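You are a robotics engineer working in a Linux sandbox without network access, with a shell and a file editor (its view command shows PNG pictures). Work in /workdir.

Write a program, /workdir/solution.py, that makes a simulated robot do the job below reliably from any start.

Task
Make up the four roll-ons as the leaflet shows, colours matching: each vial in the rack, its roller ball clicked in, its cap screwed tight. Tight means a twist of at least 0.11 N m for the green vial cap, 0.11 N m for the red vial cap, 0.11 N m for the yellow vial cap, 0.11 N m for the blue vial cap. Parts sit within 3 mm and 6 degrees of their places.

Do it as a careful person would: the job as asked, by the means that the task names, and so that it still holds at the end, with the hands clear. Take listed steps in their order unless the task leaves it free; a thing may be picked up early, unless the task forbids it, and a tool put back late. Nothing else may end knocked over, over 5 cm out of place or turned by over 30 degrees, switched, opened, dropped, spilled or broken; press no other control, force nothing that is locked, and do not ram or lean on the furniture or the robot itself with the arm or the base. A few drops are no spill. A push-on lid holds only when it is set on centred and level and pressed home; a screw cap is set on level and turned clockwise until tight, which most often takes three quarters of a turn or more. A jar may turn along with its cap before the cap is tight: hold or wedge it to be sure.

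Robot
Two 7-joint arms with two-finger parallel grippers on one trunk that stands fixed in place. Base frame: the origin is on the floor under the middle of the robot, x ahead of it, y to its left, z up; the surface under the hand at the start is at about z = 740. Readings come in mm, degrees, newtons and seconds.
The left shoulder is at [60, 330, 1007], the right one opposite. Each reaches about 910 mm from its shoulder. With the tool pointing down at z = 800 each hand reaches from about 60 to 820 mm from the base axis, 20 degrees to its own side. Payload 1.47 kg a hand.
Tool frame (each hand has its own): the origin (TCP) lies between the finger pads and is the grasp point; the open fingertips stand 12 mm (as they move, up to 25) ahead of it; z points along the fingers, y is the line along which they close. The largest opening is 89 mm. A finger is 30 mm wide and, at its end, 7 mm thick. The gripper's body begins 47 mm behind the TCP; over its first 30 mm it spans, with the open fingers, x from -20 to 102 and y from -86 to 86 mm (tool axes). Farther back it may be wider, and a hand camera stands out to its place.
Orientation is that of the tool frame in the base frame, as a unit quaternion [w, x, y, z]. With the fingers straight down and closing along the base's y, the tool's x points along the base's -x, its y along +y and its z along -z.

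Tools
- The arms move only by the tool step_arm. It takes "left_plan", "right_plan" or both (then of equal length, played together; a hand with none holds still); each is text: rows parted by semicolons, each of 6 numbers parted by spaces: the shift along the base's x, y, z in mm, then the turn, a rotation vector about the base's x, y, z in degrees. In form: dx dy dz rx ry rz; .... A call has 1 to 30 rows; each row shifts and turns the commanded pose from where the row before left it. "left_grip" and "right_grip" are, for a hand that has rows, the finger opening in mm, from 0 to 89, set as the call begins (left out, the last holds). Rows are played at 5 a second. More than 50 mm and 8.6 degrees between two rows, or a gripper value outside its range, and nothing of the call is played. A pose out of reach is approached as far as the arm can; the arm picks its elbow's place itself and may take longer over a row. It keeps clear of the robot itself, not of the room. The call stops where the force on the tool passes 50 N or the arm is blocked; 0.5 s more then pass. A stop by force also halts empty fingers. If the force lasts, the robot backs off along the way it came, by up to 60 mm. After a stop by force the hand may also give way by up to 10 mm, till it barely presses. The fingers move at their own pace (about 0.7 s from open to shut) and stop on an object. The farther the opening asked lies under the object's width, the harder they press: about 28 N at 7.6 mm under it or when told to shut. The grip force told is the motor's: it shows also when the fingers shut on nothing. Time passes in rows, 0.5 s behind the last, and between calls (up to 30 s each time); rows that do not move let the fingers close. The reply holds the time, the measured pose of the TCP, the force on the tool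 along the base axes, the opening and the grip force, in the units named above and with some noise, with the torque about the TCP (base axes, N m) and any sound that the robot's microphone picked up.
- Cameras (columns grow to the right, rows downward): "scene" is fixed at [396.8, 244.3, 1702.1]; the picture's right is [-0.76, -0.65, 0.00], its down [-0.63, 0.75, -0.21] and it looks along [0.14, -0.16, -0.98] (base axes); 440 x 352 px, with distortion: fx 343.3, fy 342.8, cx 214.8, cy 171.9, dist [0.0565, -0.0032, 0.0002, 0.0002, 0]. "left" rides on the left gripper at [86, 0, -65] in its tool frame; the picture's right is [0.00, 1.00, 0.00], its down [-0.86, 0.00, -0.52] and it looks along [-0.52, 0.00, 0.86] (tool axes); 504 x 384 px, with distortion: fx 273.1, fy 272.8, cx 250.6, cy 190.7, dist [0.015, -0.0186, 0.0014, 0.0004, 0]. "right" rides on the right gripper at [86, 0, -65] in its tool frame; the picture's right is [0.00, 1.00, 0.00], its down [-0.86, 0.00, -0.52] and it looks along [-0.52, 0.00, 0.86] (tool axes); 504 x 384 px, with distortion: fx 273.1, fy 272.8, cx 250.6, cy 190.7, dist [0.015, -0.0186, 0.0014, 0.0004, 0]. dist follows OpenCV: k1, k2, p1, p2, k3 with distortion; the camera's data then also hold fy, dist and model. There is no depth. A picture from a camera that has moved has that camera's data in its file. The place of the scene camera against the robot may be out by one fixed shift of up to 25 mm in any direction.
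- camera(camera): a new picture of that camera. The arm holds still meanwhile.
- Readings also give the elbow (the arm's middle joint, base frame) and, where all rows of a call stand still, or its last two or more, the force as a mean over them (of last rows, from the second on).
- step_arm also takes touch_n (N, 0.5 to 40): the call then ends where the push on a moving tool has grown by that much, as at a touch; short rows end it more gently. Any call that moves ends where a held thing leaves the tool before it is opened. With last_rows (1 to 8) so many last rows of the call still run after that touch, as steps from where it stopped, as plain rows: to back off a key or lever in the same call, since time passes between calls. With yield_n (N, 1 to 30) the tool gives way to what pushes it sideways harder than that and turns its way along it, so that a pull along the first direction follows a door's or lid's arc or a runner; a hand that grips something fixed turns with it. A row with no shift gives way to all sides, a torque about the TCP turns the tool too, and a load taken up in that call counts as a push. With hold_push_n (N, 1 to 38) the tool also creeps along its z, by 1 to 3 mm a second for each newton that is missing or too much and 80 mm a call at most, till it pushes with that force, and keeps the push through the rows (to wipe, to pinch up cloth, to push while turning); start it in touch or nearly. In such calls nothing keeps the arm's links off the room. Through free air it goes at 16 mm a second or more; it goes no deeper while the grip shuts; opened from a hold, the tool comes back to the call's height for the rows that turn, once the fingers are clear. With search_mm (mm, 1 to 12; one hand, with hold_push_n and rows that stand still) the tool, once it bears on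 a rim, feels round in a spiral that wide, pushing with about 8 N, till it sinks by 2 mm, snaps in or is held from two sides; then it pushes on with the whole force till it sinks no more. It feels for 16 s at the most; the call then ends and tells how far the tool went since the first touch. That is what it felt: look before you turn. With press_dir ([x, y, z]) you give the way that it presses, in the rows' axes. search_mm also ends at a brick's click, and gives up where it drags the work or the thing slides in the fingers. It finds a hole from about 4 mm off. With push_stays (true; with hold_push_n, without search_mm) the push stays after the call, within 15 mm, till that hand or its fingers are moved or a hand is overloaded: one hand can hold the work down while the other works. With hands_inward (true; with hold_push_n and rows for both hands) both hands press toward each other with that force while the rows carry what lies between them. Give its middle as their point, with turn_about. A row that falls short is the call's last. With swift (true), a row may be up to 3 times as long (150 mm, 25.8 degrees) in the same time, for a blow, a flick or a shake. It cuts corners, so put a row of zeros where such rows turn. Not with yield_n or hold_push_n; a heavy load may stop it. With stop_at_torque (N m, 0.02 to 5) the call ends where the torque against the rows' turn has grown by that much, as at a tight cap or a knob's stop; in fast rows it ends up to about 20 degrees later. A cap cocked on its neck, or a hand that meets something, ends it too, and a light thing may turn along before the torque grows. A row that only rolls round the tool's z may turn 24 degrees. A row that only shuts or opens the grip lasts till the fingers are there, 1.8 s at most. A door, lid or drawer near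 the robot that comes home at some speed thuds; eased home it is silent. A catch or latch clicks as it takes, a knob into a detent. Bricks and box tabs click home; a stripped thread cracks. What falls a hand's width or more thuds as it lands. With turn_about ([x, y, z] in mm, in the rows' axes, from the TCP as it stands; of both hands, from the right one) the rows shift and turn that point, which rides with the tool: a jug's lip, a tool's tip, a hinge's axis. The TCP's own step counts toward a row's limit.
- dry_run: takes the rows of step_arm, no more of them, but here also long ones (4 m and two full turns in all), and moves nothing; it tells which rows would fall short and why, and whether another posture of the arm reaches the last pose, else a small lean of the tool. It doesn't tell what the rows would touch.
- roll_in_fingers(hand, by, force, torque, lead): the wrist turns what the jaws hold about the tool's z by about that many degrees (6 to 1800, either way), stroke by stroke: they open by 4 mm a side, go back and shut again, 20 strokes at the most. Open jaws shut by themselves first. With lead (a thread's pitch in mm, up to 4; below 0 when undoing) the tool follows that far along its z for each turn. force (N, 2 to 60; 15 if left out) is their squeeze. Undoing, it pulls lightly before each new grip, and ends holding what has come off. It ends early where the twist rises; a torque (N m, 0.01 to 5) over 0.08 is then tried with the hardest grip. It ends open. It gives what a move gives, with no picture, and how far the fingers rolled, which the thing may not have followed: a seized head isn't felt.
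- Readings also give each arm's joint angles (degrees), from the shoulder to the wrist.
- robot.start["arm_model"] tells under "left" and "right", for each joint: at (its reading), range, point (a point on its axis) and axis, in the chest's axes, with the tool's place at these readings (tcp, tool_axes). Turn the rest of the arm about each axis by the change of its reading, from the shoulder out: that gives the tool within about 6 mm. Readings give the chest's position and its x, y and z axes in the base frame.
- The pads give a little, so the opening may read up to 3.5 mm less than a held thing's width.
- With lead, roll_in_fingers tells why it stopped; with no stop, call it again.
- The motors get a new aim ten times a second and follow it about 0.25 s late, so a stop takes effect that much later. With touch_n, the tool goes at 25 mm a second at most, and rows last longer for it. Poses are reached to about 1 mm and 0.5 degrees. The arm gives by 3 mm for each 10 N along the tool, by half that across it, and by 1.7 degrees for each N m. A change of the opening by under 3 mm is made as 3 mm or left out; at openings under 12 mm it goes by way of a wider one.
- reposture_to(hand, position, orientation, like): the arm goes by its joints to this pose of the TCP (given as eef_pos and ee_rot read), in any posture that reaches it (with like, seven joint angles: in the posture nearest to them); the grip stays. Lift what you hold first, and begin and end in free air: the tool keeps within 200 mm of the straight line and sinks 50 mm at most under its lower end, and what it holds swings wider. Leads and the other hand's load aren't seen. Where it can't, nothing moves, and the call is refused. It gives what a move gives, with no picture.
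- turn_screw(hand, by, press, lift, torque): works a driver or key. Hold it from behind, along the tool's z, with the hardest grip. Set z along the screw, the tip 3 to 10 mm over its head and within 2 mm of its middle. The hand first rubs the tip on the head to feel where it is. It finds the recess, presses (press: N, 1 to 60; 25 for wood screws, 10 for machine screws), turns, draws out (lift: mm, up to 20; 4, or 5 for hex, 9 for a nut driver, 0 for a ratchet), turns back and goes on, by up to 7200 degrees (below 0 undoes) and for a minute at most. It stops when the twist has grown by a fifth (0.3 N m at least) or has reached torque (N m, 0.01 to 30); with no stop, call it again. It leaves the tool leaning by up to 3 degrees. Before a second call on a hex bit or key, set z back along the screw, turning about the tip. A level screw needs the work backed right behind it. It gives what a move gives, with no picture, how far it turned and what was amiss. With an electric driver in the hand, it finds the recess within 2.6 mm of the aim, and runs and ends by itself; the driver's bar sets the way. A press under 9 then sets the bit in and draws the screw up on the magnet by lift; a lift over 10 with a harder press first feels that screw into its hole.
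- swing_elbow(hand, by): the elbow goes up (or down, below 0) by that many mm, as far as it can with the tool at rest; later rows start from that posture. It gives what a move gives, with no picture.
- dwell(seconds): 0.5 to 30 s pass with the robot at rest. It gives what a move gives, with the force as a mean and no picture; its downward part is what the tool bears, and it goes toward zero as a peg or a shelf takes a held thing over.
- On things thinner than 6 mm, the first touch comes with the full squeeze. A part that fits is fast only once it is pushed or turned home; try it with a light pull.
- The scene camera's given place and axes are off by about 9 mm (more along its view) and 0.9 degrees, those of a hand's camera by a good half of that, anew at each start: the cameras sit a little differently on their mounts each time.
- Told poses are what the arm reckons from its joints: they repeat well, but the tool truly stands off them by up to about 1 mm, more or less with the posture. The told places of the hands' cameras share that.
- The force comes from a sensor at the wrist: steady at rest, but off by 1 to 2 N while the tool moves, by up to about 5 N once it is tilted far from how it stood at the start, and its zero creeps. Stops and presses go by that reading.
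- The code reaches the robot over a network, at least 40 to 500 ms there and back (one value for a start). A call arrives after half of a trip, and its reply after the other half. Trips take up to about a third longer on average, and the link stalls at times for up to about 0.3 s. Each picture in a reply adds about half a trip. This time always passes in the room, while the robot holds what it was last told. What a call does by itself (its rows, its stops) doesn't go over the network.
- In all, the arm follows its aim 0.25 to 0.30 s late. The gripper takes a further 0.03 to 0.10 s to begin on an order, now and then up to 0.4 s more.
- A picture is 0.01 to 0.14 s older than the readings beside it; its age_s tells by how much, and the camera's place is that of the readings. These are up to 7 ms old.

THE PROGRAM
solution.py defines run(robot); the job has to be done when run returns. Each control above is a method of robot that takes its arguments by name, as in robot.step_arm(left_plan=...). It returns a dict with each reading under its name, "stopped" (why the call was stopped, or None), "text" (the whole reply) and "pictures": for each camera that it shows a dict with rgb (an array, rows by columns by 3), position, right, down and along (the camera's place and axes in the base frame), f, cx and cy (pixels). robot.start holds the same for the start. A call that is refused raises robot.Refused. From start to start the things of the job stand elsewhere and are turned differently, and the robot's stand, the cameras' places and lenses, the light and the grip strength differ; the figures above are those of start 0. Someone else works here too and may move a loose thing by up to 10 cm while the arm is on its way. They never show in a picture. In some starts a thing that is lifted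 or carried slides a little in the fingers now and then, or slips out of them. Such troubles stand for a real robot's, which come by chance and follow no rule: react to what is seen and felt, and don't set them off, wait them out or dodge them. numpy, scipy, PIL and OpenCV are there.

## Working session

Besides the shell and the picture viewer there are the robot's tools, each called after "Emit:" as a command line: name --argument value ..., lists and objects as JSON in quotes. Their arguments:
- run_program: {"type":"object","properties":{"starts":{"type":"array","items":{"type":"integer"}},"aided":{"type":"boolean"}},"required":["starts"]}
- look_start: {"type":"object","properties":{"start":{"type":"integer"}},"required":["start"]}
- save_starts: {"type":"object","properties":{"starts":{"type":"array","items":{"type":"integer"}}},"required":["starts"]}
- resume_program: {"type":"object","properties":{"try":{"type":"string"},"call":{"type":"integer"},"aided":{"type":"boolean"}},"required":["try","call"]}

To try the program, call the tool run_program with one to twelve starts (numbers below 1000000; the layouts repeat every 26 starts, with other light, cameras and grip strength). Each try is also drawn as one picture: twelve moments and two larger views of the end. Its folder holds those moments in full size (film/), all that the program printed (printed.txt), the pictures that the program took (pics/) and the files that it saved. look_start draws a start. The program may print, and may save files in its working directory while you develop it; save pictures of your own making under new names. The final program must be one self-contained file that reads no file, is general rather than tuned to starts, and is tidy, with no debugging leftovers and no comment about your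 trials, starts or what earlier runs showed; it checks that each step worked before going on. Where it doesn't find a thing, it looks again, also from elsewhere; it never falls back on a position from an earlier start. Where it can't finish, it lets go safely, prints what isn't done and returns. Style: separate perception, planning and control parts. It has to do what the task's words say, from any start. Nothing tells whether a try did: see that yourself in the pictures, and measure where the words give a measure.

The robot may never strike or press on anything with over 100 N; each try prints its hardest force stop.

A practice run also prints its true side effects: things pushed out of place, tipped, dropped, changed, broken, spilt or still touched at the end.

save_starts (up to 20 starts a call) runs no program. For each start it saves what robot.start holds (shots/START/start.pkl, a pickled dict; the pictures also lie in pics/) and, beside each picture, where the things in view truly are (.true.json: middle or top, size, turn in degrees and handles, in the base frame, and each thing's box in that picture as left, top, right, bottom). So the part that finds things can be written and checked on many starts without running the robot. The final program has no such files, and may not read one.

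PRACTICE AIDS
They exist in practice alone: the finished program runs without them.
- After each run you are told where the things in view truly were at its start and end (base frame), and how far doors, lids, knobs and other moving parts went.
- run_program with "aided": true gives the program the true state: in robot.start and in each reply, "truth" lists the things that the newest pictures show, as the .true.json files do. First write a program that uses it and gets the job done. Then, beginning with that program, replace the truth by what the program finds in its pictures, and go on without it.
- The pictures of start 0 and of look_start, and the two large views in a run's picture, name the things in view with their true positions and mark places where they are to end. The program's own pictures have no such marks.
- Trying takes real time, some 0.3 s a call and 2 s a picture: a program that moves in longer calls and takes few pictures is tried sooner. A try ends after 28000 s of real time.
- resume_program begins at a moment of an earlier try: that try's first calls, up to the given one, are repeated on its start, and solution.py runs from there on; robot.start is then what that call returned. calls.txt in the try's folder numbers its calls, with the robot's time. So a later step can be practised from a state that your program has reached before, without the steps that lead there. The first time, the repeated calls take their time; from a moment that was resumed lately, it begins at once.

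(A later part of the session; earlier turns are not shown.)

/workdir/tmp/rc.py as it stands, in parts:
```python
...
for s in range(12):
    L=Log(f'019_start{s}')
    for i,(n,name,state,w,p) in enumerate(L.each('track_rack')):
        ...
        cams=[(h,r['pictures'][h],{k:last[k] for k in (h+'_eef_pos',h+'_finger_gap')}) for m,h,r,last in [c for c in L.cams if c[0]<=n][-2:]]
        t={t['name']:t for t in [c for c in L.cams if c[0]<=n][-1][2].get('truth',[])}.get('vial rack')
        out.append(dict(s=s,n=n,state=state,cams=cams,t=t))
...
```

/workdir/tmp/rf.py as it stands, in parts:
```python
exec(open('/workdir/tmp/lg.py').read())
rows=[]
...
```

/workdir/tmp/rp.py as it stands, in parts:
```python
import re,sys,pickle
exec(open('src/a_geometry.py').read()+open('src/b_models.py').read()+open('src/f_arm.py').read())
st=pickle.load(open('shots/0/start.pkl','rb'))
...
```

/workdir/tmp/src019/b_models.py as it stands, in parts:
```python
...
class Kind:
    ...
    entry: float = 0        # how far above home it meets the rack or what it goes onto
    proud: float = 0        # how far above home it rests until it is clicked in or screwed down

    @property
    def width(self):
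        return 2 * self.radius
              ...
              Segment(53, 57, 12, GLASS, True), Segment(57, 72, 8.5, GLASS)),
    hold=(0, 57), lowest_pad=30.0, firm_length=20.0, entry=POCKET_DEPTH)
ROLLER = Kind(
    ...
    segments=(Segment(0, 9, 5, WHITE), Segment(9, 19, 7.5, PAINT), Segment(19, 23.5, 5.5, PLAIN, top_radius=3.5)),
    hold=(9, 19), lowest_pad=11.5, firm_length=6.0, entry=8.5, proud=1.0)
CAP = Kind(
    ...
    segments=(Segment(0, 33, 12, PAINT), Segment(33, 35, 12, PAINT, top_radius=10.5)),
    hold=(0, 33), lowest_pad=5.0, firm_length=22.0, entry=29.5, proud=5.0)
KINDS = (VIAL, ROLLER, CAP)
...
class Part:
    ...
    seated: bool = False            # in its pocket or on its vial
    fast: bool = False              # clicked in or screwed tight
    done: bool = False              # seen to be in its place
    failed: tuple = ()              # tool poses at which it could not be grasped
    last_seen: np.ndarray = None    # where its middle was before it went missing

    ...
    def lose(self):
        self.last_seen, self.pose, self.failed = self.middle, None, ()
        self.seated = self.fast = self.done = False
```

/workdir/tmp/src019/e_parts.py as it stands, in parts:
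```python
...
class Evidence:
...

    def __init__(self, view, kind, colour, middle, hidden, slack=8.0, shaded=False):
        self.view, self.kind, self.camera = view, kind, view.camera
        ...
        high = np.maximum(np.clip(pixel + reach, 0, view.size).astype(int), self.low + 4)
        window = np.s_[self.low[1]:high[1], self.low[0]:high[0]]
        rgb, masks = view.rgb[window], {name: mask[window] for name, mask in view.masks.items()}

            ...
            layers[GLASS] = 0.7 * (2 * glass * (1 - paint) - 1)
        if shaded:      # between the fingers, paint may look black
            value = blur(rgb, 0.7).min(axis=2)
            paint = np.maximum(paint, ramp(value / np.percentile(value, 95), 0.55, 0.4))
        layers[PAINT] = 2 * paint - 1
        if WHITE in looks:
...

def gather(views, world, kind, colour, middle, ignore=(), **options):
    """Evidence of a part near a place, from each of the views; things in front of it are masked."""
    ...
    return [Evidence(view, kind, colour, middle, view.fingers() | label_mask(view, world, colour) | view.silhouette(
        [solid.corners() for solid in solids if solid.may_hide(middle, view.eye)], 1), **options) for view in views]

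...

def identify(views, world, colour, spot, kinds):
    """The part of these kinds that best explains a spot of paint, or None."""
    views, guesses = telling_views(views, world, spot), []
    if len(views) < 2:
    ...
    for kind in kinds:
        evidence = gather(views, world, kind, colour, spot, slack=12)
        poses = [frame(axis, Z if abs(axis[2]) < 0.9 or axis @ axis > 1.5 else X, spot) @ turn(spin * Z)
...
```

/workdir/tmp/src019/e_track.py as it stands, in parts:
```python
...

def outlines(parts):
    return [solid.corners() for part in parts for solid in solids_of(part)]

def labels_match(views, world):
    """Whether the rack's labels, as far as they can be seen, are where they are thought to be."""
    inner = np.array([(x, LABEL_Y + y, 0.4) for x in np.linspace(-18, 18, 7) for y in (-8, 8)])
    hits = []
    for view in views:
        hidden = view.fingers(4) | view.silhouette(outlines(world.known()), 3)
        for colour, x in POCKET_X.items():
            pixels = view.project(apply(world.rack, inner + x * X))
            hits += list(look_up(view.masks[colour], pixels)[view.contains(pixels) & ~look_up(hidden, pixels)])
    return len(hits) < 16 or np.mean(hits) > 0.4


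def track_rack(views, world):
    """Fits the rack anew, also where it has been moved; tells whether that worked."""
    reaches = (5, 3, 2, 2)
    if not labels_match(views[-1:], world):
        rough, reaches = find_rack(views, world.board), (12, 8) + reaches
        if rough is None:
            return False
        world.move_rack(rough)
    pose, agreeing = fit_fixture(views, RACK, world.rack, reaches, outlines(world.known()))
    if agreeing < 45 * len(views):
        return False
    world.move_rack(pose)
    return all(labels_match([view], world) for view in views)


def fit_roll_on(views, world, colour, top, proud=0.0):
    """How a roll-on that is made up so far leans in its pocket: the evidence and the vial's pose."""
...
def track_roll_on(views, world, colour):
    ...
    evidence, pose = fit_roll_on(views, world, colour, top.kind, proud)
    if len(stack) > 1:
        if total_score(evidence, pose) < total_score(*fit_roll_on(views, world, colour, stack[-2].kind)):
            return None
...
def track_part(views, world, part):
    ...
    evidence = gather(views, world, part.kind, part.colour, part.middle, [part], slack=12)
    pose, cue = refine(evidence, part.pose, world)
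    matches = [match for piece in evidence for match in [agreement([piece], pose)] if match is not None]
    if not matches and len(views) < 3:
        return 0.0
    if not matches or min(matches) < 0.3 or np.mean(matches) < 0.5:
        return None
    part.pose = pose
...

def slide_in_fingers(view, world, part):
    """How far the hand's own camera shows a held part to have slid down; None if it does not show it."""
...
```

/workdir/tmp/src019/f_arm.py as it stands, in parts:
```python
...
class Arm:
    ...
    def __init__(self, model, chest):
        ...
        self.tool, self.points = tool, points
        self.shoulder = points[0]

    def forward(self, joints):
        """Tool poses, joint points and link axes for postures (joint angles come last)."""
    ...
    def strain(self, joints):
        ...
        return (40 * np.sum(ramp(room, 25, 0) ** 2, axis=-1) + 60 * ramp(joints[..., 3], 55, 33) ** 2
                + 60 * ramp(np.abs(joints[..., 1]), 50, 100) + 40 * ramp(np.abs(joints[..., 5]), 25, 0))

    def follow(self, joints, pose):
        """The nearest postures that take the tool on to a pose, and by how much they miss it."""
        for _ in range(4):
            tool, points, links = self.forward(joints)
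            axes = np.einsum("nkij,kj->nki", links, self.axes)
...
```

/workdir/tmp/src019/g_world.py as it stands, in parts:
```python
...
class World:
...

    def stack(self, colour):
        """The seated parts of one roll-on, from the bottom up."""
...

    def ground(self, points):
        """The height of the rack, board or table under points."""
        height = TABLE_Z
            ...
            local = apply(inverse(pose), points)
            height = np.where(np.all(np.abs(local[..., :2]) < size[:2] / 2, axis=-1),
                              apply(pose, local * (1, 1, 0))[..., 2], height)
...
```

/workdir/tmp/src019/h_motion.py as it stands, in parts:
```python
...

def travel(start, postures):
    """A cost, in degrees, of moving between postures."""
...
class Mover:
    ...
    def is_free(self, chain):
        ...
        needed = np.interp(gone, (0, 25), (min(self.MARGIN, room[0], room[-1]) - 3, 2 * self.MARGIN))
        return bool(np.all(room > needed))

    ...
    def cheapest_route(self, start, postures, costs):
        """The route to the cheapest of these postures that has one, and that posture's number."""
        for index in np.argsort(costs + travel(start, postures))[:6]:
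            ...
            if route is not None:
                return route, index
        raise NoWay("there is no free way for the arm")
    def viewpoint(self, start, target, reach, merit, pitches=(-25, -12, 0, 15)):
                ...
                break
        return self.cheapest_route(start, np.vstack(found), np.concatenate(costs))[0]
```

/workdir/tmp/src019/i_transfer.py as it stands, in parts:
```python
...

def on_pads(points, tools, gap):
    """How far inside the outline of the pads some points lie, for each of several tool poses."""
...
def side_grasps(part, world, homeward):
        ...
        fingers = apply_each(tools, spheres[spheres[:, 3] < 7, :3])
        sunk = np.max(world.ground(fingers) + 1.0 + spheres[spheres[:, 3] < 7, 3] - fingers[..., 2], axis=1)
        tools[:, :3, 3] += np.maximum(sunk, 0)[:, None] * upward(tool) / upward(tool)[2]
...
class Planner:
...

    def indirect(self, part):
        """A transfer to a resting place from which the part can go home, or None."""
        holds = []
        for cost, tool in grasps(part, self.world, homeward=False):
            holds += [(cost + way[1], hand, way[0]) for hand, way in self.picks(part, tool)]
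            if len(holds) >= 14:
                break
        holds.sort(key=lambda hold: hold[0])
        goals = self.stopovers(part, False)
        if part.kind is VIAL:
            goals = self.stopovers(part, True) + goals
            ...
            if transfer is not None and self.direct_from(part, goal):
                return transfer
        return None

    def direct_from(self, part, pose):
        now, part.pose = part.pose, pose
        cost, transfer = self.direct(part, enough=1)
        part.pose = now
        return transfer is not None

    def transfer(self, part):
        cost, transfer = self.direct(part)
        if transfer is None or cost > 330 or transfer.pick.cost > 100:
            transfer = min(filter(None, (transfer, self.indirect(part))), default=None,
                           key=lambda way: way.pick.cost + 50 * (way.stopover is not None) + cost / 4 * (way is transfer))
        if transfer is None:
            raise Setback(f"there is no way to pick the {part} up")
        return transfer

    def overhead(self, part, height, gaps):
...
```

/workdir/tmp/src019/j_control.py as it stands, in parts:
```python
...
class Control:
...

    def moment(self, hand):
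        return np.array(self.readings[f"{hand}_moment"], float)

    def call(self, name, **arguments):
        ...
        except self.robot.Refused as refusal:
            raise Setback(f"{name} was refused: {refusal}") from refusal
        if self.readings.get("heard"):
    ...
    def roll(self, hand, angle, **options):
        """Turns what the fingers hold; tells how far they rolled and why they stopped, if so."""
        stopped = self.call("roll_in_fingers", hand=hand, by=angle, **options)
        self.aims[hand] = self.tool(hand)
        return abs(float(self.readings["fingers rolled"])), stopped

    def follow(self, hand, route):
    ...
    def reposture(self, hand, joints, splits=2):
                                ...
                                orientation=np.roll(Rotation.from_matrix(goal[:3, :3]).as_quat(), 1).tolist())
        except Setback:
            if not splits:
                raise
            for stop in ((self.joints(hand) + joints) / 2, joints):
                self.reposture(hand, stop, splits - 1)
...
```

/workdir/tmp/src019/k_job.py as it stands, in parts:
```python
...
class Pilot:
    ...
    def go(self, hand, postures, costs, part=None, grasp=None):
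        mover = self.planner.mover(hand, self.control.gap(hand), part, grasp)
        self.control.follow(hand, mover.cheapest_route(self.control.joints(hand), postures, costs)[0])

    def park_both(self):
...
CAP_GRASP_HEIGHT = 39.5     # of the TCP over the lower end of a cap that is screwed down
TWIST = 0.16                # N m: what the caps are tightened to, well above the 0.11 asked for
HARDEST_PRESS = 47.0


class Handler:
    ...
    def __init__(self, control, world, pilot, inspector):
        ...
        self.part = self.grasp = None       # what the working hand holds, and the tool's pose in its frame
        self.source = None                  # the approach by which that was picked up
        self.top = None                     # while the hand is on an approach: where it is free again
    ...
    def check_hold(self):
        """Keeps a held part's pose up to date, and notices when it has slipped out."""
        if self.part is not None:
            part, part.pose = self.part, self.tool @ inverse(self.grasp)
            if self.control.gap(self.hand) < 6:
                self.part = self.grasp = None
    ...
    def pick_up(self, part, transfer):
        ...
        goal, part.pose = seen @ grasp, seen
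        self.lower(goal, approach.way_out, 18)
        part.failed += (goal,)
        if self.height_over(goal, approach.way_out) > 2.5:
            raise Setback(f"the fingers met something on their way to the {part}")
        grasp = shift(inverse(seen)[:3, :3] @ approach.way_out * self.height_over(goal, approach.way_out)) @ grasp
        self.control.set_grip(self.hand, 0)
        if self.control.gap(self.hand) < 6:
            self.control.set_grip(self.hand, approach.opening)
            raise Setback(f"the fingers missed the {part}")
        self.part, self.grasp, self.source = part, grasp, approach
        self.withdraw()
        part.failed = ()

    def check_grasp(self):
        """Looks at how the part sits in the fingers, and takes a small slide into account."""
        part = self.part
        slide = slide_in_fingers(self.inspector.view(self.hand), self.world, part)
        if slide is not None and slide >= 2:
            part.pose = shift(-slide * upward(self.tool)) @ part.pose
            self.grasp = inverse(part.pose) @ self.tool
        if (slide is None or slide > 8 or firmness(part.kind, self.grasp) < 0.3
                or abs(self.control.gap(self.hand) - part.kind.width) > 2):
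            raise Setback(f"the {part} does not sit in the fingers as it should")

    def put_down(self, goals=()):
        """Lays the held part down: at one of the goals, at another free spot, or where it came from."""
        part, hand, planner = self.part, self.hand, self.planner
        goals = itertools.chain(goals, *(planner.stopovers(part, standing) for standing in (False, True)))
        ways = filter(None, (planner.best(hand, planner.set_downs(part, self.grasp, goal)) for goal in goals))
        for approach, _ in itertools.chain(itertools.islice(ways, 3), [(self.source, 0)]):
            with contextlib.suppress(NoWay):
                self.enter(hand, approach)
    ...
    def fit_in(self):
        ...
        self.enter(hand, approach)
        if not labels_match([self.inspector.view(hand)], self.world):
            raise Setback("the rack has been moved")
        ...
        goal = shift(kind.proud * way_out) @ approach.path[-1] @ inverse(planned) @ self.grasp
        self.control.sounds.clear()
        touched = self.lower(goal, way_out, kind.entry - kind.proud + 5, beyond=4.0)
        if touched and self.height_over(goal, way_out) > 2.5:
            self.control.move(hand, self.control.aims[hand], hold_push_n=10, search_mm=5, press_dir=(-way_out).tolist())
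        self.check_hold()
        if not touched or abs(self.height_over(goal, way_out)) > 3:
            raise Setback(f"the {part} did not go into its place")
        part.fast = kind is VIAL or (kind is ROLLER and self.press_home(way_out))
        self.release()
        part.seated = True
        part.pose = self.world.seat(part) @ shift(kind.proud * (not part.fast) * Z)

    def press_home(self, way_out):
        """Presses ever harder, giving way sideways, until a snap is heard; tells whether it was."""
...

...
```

```bash
cd /workdir && cat > tmp/ed.py <<'E'
exec(open('tmp/sub.py').read())
# ---- perception
sub('src/e_parts.py',
 "hidden, slack=8.0, shaded=False):","hidden, slack=8.0):",
 '''        if shaded:      # between the fingers, paint may look black
            value = blur(rgb, 0.7).min(axis=2)
            paint = np.maximum(paint, ramp(value / np.percentile(value, 95), 0.55, 0.4))
''','',
 "        window = np.s_[self.low[1]:high[1], self.low[0]:high[0]]\n","        self.window = window = np.s_[self.low[1]:high[1], self.low[0]:high[0]]\n",
 "def gather(views, world, kind, colour, middle, ignore=(), **options):","def gather(views, world, kind, colour, middle, ignore=(), slack=8.0):",
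 "view.eye)], 1), **options) for view in views]","view.eye)], 1), slack) for view in views]")
cut('src/e_track.py','def labels_match','def fit_roll_on','''def labels_match(views, world):
    """Whether the edges of the rack's labels, as far as they can be seen, are where they are thought to be."""
    hits = []
    for view in views:
        hidden = view.fingers(4) | view.silhouette(outlines(world.known()), 3)
        tints = np.log(blur(view.rgb, 1.0) + 4)
        for label in LABELS:
            inner, outer = (view.project(apply(world.rack, label.points + step * label.outward)) for step in (-2.5, 2.5))
            shown = view.contains(inner) & view.contains(outer) & ~look_up(hidden, inner) & ~look_up(hidden, outer)
            hits += list((sample(tints, inner) - sample(tints, outer))[shown] @ TINTS[label.tone] > 0.15)
    return len(hits) < 25 or np.mean(hits) > 0.45


def track_rack(views, world):
    """Fits the rack anew, also where it has been moved; tells whether that worked."""
    guesses = [guess for guess in (world.rack, find_rack(views, world.board)) if guess is not None]
    pose, agreeing = max((fit_fixture(views, RACK, guess, (12, 8, 5, 3, 2, 2), outlines(world.known()))
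                          for guess in guesses), key=lambda found: found[1])
    if agreeing < 50 * len(views):
        return False
    world.move_rack(pose)
    return labels_match(views, world)


''')
sub('src/e_track.py','''def outlines(parts):''','''TINTS = {"green": (-1, 2, -1), "red": (2, -1, -1), "yellow": (1, 1, -2), "blue": (-1, -1, 2)}


def outlines(parts):''',
'''    if len(stack) > 1:
        if total''','''    if angle_between(pose[:3, 2], world.rack[:3, 2]) > 8:
        return None
    if len(stack) > 1:
        if total''',
'''    pose, cue = refine(evidence, part.pose, world)
    matches''','''    pose, cue = refine(evidence, part.pose, world)
    if (agreement(evidence, pose) or 1) < 0.8:      # it may have tumbled
        other = identify(views, world, part.colour, apply(pose, part.kind.painted_middle * Z), [part.kind], [part])
        if other is not None and total_score(evidence, other.pose) > total_score(evidence, pose):
            pose, cue = refine(evidence, other.pose, world)
    matches''')
sub('src/e_parts.py',"def identify(views, world, colour, spot, kinds):","def identify(views, world, colour, spot, kinds, ignore=()):",
 "evidence = gather(views, world, kind, colour, spot, slack=12)","evidence = gather(views, world, kind, colour, spot, ignore, slack=12)")
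cut('src/e_track.py','def slide_in_fingers',None,'''def slide_in_fingers(view, world, part, parallax, slides):
    """Which of some slides downward the hand's camera shows of a held part; None if it does not show the part.

    Paint looks black between the fingers, so this goes mainly by the part's edges. The parallax
    is by how much, in the tool's axes, the camera shows the part beside its true place.
    """
    piece = gather([view], world, part.kind, part.colour, part.middle, [part], slack=25)[0]
    steps = ramp(np.linalg.norm(np.gradient(np.log(blur(view.rgb, 0.8) + 8), axis=0), axis=2), 0, 0.22)
    steps, clear = (cv2.resize(np.float32(image[piece.window]), piece.shape[::-1]) for image in (steps, ~view.fingers(4)))
    poses = [shift(view.tool[:3, :3] @ parallax - slide * upward(view.tool)) @ part.pose for slide in slides]

    def sharpness(pose):
        edge = (np.diff(piece.draw(pose).reshape(piece.shape), axis=0) != 0) & (clear[1:] > 0.5)
        return np.sum((steps[1:] + steps[:-1])[edge]) / (2 * edge.sum() + 1)

    best = np.argmax([sharpness(pose) + piece.score(pose) / 1400 - 0.015 * min(abs(slide), 10)
                      for slide, pose in zip(slides, poses)])
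    shown = sharpness(poses[best]) > 0.45 or (agreement([piece], poses[best]) or 0) > 0.3
    return slides[best] if shown else None
''')
# ---- models
sub('src/b_models.py',
'''    proud: float = 0        # how far above home it rests until it is clicked in or screwed down
''','''    proud: float = 0        # how far above home it rests until it is clicked in or screwed down
    guided: float = 0       # from so far above that rest on, nothing is in its way any more
    caught: float = 0       # from so far above that rest on, it is better left there than pulled out
''',
"entry=POCKET_DEPTH)","entry=POCKET_DEPTH, guided=14.0, caught=14.0)",
"entry=8.5, proud=1.0)","entry=8.5, proud=1.0, guided=3.5, caught=4.5)",
"entry=29.5, proud=5.0)","entry=29.5, proud=5.0, guided=4.0, caught=13.0)",
'''    fast: bool = False              # clicked in or screwed tight
''','''    fast: bool = False              # heard to click in or felt to get tight
''',
"        self.seated = self.fast = self.done = False\n","        self.seated = self.done = False\n",
'''    last_seen: np.ndarray''','''    turned: float = 0.0             # how far a cap has been screwed on
    last_seen: np.ndarray''')
sub('src/g_world.py','''    def stack(self, colour):''','''    def is_at_seat(self, part):
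        if part.kind is not VIAL and not self.parts[VIAL, part.colour].seated:
            return False
        local = inverse(self.seat(part)) @ part.pose
        return np.hypot(*local[:2, 3]) < 4 and local[2, 3] < part.kind.proud + 4 and angle_between(local[:3, 2], Z) < 15

    def stack(self, colour):''',
'''    def ground(self, points):
        """The height of the rack, board or table under points."""''','''    def ground(self, points, spread=0.0):
        """The height of the rack, board or table under points, or within a spread of them."""''',
"< size[:2] / 2, axis=-1)","< size[:2] / 2 + spread, axis=-1)")
sub('src/i_transfer.py',"world.ground(fingers) + 1.0","world.ground(fingers, 5.0) + 1.0")
# ---- barred postures
sub('src/f_arm.py','''        self.shoulder = points[0]
''','''        self.shoulder = points[0]
        self.barred = []        # postures that the robot would not go to
''','''                + 60 * ramp(np.abs(joints[..., 1]), 50, 100) + 40 * ramp(np.abs(joints[..., 5]), 25, 0))
''','''                + 60 * ramp(np.abs(joints[..., 1]), 50, 100) + 40 * ramp(np.abs(joints[..., 5]), 25, 0)
                + self.aversion(joints))

    def aversion(self, joints):
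        return sum(400 * ramp(np.abs(joints - barred).max(axis=-1), 40, 15) for barred in self.barred)
''')
sub('src/h_motion.py','''def travel(''','''class Refusal(Setback):
    """The robot would not make a move."""


def travel(''')
sub('src/j_control.py','raise Setback(f"{name} was refused','raise Refusal(f"{name} was refused',
'''        except Setback:
            if not splits:
                raise
''','''        except Refusal:
            if not splits:
                self.arms[hand].barred.append(joints)
                raise
''','''        """Turns what the fingers hold; tells how far they rolled and why they stopped, if so."""
        stopped = self.call("roll_in_fingers", hand=hand, by=angle, **options)
        self.aims[hand] = self.tool(hand)
        return abs(float(self.readings["fingers rolled"])), stopped
''','''        """Turns what the fingers hold, stroke by stroke; tells how far they rolled."""
        self.call("roll_in_fingers", hand=hand, by=angle, **options)
        self.aims[hand] = self.tool(hand)
        return abs(float(self.readings["fingers rolled"]))
''','''    def moment(self, hand):
        return np.array(self.readings[f"{hand}_moment"], float)
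''','''    def torque(self, hand):
        """The torque that the tool exerts about its z."""
        return float(-self.tool(hand)[:3, 2] @ self.readings[f"{hand}_moment"])
''')
sub('src/k_job.py','''        mover = self.planner.mover(hand, self.control.gap(hand), part, grasp)
        self.control.follow(hand, mover.cheapest_route(self.control.joints(hand), postures, costs)[0])
''','''        """Goes to the cheapest of some postures that the robot agrees to."""
        mover = self.planner.mover(hand, self.control.gap(hand), part, grasp)
        for _ in range(3):
            route = mover.cheapest_route(self.control.joints(hand), postures, costs + mover.arm.aversion(postures))
            with contextlib.suppress(Refusal):
                return self.control.follow(hand, route)
        raise NoWay("the robot refuses the ways that were planned")
''')
sub('src/h_motion.py','''or None."""
        first, last''','''or None."""
        first, last''',
'''that has one, and that posture's number."""''','''that has one."""''',"return route, index","return route","np.concatenate(costs))[0]","np.concatenate(costs))",
'''        return bool(np.all(room > needed))''','''        return bool(np.all(room > needed)) and not np.any(self.arm.aversion(way[gone > 25]) >= 400)''')
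E
python3 tmp/ed.py; cat > tmp/q.py <<'E'
exec(open('tmp/lg.py').read())
src=open('src/e_track.py').read(); a=src.index('def labels_match'); b=src.index('def track_rack')
exec(src[a:b].replace('return len(hits) < 25 or np.mean(hits) > 0.45','return (len(hits),np.mean(hits) if hits else -1)').replace('labels_match','lm'))
R=[]
for s in range(int(sys.argv[1]),12,2):
    L=Log(f'019_start{s}')
    for i,(n,name,state) in enumerate(L.marks):
        if name.startswith(('fit_in','click_in','screw_down')):
            cams=[c for c in L.cams if c[0]>n][:2]; m=cams[name.startswith('fit_in')][0]
            if name.startswith('fit_in'):
                nxt=[x for x in L.marks[i+1:] if x[0]>=m-1]
                if not nxt[0][1].startswith('slide'): continue
                state=nxt[0][2]
            v=L.views(m,state); w=L.world(state); rack=w.rack; row=[*lm(v,w)]
            t=v[0].truth.get('vial rack'); off=distance(apply(rack,-17*Z),t['centre']) if t else -1
            for d in ((8,0,0),(0,8,0),(30,0,0),(0,30,0),(50,0,0),(-60,-40,0)):
                w.move_rack(rack@shift(d)); k,f=lm(v,w); row.append(f if k>=25 else np.nan)
            R.append(row)
            if row[0]>=25 and row[1]<.62: print(s,m,name,np.round(row[:2],2).tolist(),'off %.1f'%off)
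R=np.array(R); np.set_printoptions(precision=2)
print(len(R),'few',np.sum(R[:,0]<25),'caught',np.mean(R[:,2:]<.45,axis=0),'blind',np.mean(np.isnan(R[:,2:]),axis=0))
E
sh two.sh tmp/q.py
```

```text
8 104 fit_in  [79.0, 0.38] off 12.1
109 few 46 caught [0.02 0.57 0.54 0.53 0.53 0.5 ] blind [0.41 0.43 0.42 0.39 0.46 0.5 ]
107 few 46 caught [0.01 0.55 0.53 0.5  0.54 0.52] blind [0.43 0.45 0.43 0.41 0.44 0.48]
```

```bash
cd /workdir && cat > tmp/ed.py <<'E'
exec(open('tmp/sub.py').read())
f='src/k_job.py'
sub(f,'''TWIST = 0.16                # N m: what the caps are tightened to, well above the 0.11 asked for
HARDEST_PRESS = 47.0
''','''SNUG, TIGHT = 0.07, 0.18    # N m: where the quick turning of a cap ends, and the slow; 0.11 is asked for
LEAST_TURN = 200.0          # a cap that stiffens before this is cocked on its neck
SIDE_PRESS, FULL_PRESS = 30.0, 46.0     # on a roller that is held from the side, and straight on its ball
''','''        self.source = None  ''','''        self.parallax = np.zeros(3)         # how far beside its place the hand's camera shows that part
        self.source = None  ''')
cut(f,'''        self.lower(goal, approach.way_out, 18)''','''    def put_down''','''        self.lower(goal, approach.way_out, 18)
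        part.failed += (goal,)
        short = self.height_over(goal, approach.way_out)
        grasp = inverse(seen) @ shift(short * approach.way_out) @ goal
        if short > 2.5 and (short > 8 or firmness(part.kind, grasp) < 0.8):
            raise Setback(f"the fingers met something on their way to the {part}")
        self.control.set_grip(self.hand, 0)
        if self.control.gap(self.hand) < 6:
            self.control.set_grip(self.hand, approach.opening)
            raise Setback(f"the fingers missed the {part}")
        self.part, self.grasp, self.source, self.parallax = part, grasp, approach, np.zeros(3)
        part.fast, part.turned = False, 0.0
        self.check_hold()
        self.parallax = -(self.slide(np.arange(-4, 4.1, 0.5)) or 0) * upward(self.tool) @ self.tool[:3, :3]
        self.withdraw()
        part.failed = ()

    def slide(self, slides):
        return slide_in_fingers(self.inspector.view(self.hand), self.world, self.part, self.parallax, slides)

    def check_grasp(self):
        """Looks at how the part sits in the fingers, and takes a slide into account."""
        part, slide = self.part, self.slide(np.arange(-2, 30.1, 0.5))
        if slide is not None and slide >= 1.5:
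            part.pose = shift(-slide * upward(self.tool)) @ part.pose
            self.grasp = inverse(part.pose) @ self.tool
        if (slide is None or slide > 8 or firmness(part.kind, self.grasp) < 0.3
                or abs(self.control.gap(self.hand) - part.kind.width) > 2):
            raise Setback(f"the {part} does not sit in the fingers as it should")

''')
cut(f,'''        self.control.sounds.clear()
        touched''','''    def get_over''','''        self.control.sounds.clear()
        self.lower(goal, way_out, kind.entry - kind.proud + 5, beyond=8.0)
        height = self.feel_in(goal, way_out, kind.guided)
        if "snap" not in self.control.sounds and not -5 < height < kind.caught:
            raise Setback(f"the {part} did not go into its place")
        part.fast = kind is VIAL or (kind is ROLLER and self.press_home(way_out, SIDE_PRESS))
        self.release()
        part.seated = True
        part.pose = self.world.seat(part) @ shift(kind.proud * (not part.fast) * Z)

    def feel_in(self, goal, way_out, guided):
        """Feels round for the way in wherever the held part bears on a rim; tells its height over the goal."""
        before, height = np.inf, self.height_over(goal, way_out)
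        while guided < height < before - 2 and "snap" not in self.control.sounds:
            self.control.move_by(self.hand, np.zeros(3), hold_push_n=10, search_mm=5, press_dir=(-way_out).tolist())
            before, height = height, self.height_over(goal, way_out)
        self.check_hold()
        return height

    def press_home(self, way_out, hardest):
        """Presses ever harder, giving way sideways, until a roller is home; tells whether it is."""
        start, unloaded, push = self.control.aims[self.hand], self.control.force(self.hand), 0.0
        for _ in range(30):
            force = self.control.force(self.hand) - unloaded
            push = force @ way_out
            if "snap" in self.control.sounds or push > hardest:
                break
            step = 0.3 * (force - push * way_out) - np.interp(push, (25, 44), (2.5, 0.7)) * way_out
            if self.control.move_by(self.hand, step, rest=1):
                break
        self.control.move(self.hand, start)
        return "snap" in self.control.sounds or push > FULL_PRESS

''')
sub(f,"roller.fast = self.press_home(way_out)","roller.fast = self.press_home(way_out, FULL_PRESS)")
cut(f,'''        for _ in range(2):
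            rolled''','''    def recover''','''        for _ in range(3):
            cap.turned += self.control.roll(self.hand, 600, force=15, torque=SNUG, lead=THREAD_LEAD)
            cap.fast = self.tighten(cap)
            if cap.fast or cap.turned > 1100:
                break
        if cap.fast and cap.turned < LEAST_TURN:
            self.control.roll(self.hand, -(cap.turned + 60), force=40)
            cap.fast, cap.turned = False, 0.0
        self.control.set_grip(self.hand, approach.opening)
        self.top = shift(approach.path[0][:3, 3] - approach.path[-1][:3, 3]) @ self.tool
        self.withdraw()
        if not cap.fast:
            raise Setback(f"the {cap} did not get tight")

    def tighten(self, cap):
        """Turns a cap on in small steps, which leave the rack in its place; tells whether it got tight."""
        control, hand, step = self.control, self.hand, 1.5
        unloaded = control.torque(hand)
        control.set_grip(hand, 0)
        for count in range(30):
            control.move(hand, control.aims[hand] @ turn(step * Z), rest=1)
            cap.turned += step
            torque = control.torque(hand) - unloaded
            if torque > TIGHT or (count > 8 and torque < SNUG / 2):
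                break
        return torque > TIGHT

''')
cut(f,'''        if not part.seated:
            self.inspector.inspect(part)''','''        if part.seated and not part.fast''','''        if not part.seated:
            self.inspector.inspect(part)
            part.seated = self.world.is_at_seat(part)
            part.fast |= part.seated and part.kind is VIAL
            if not part.seated and not self.bring_home(part):
                return
            self.check_rack()
''')
sub(f,'''    def work_on(self, part):''','''    def bring_home(self, part):
        """Takes a loose part home, or a step toward that; tells whether it is home."""
        planner = self.pilot.planner
        transfer = planner.transfer(part)
        if transfer is None or len(part.failed) > 2:
            obstacle = planner.obstacle_to(part)
            if obstacle is not None:
                self.inspector.inspect(obstacle)
                transfer, part.failed = planner.indirect(obstacle), ()
        if transfer is None:
            raise Setback(f"there is no way to pick the {part} up")
        self.handler.pick_up(transfer.pick.part, transfer)
        if transfer.stopover is None:
            self.handler.fit_in()
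        else:
            self.handler.put_down([transfer.stopover])
        return part.seated

    def work_on(self, part):''')
f='src/i_transfer.py'
sub(f,'''    def indirect(self, part):
        """A transfer to a resting place from which the part can go home, or None."""
        holds = []
''','''    def holds(self, part, enough):
        """Ways to pick a part up in any grasp, as cost, hand and approach, the cheapest first."""
        holds = []
''','''            if len(holds) >= 14:
                break
        holds.sort(key=lambda hold: hold[0])
        goals = self.stopovers(part, False)
''','''            if len(holds) >= enough:
                break
        return sorted(holds, key=lambda hold: hold[0])

    def indirect(self, part):
        """A transfer to a resting place from which the part can go home, or None."""
        holds, goals = self.holds(part, 14), self.stopovers(part, False)
''','''        now, part.pose = part.pose, pose
        cost, transfer = self.direct(part, enough=1)
        part.pose = now
        return transfer is not None
''','''        with supposing([part], pose):
            return self.direct(part, enough=1)[1] is not None
''','''        if transfer is None:
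            raise Setback(f"there is no way to pick the {part} up")
        return transfer
''','''        return transfer

    def obstacle_to(self, part):
        """The loose part whose removal does most to free another, or None."""
        def cost_without(others):
            with supposing(others, None):
                return min([cost for cost, _, _ in self.holds(part, 4)] + [1000])

        near = [other for other in self.world.known([part])
                if not other.seated and distance(other.middle, part.middle) < 150 and self.holds(other, 1)]
        if not near or cost_without(near) > cost_without([]) - 20:
            return None
        return min(near, key=lambda other: cost_without([other]) + 0.2 * distance(other.middle, part.middle))
''','''def on_pads(''','''@contextlib.contextmanager
def supposing(parts, pose):
    """Gives parts another pose, or none, for a while."""
    poses = [part.pose for part in parts]
    for part in parts:
        part.pose = pose
    try:
        yield
    finally:
        for part, before in zip(parts, poses):
            part.pose = before


def on_pads(''')
sub('src/k_job.py','''                if self.part is not None:
                    self.let_go() if last_resort else self.put_down()
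                return''','''                if self.part is not None and last_resort:
                    self.let_go()
                elif self.part is not None:
                    self.put_down()
                return''')
sub('tmp/x.py',"_trace(Control,'roll',lambda r,b,*a:str(r))","_trace(Control,'roll',lambda r,b,s,*a:str(s.readings['stopped'])); _trace(Handler,'tighten',lambda r,b,s,c:'turned %.0f torque %.2f'%(c.turned,s.control.torque(s.hand))); _trace(Handler,'feel_in'); _trace(Planner,'obstacle_to')")
E
python3 tmp/ed.py; sh xb.sh; cat > tmp/q.py <<'E'
exec(open('tmp/lg.py').read())
L=Log('019_start8')
for n,name,state,w,p in list(L.each('transfer green roller'))[:2]:
    pl=Planner(w,L.arms,state['resting']); t=time.time()
    print(n,pl.transfer(p),time.time()-t); o=pl.obstacle_to(p); print(o,time.time()-t)
    tr=pl.indirect(o); print(tr and desc(tr.stopover),time.time()-t)
    with supposing([o],None):
        tr=pl.transfer(p); print(tr and (tr.hand,desc(tr.pick.path[-1]),tr.pick.cost,tr.pick.opening),time.time()-t)
E
python3 tmp/q.py
```

```text
324 None 0.9137921333312988
green cap 8.048733234405518
(442.5 -45.0 752.0) y-90.0 t90.0 9.431315183639526
('right', '(755.9 -72.7 766.9) y1.1 t120.0', np.float64(27.951808523166555), 39) 10.700552701950073
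470 None 0.9077234268188477
green cap 3.9549596309661865
(367.5 45.0 752.0) y-90.0 t90.0 5.083375453948975
('right', '(756.9 -73.4 766.0) y-0.9 t120.0', np.float64(61.769646843351346), 40) 6.350152015686035
```

```bash
cd /workdir && python3 - <<'E'
exec(open('tmp/sub.py').read())
sub('src/k_job.py',"if excess is None or excess > 6:","if excess is None or excess > (4 if part.kind is VIAL else 6):","excess < 3.5","excess <= 4")
E
sh xb.sh; python3 -m py_compile solution.py
cat > tmp/sm.py <<'E'
import sys,glob,re,collections
for d in sorted(glob.glob(f'/workdir/runs/{sys.argv[1]}_start*'),key=lambda d:int(d.split('start')[1])):
    t=open(d+'/trace.txt').read().splitlines()
    c=collections.Counter(l[9:70].rstrip('.') for l in t if l.startswith('Setback'))
    print(d.split('start')[1],'|',t[-2][:60],'| ref',sum('REFUSED' in l for l in t),'|','; '.join(f'{k} x{n}' if n>1 else k for k,n in c.items()).replace('the ',''), 'TRACEBACK' if any('Traceback' in l for l in t) else '')
E
```

```text
(no output)
```

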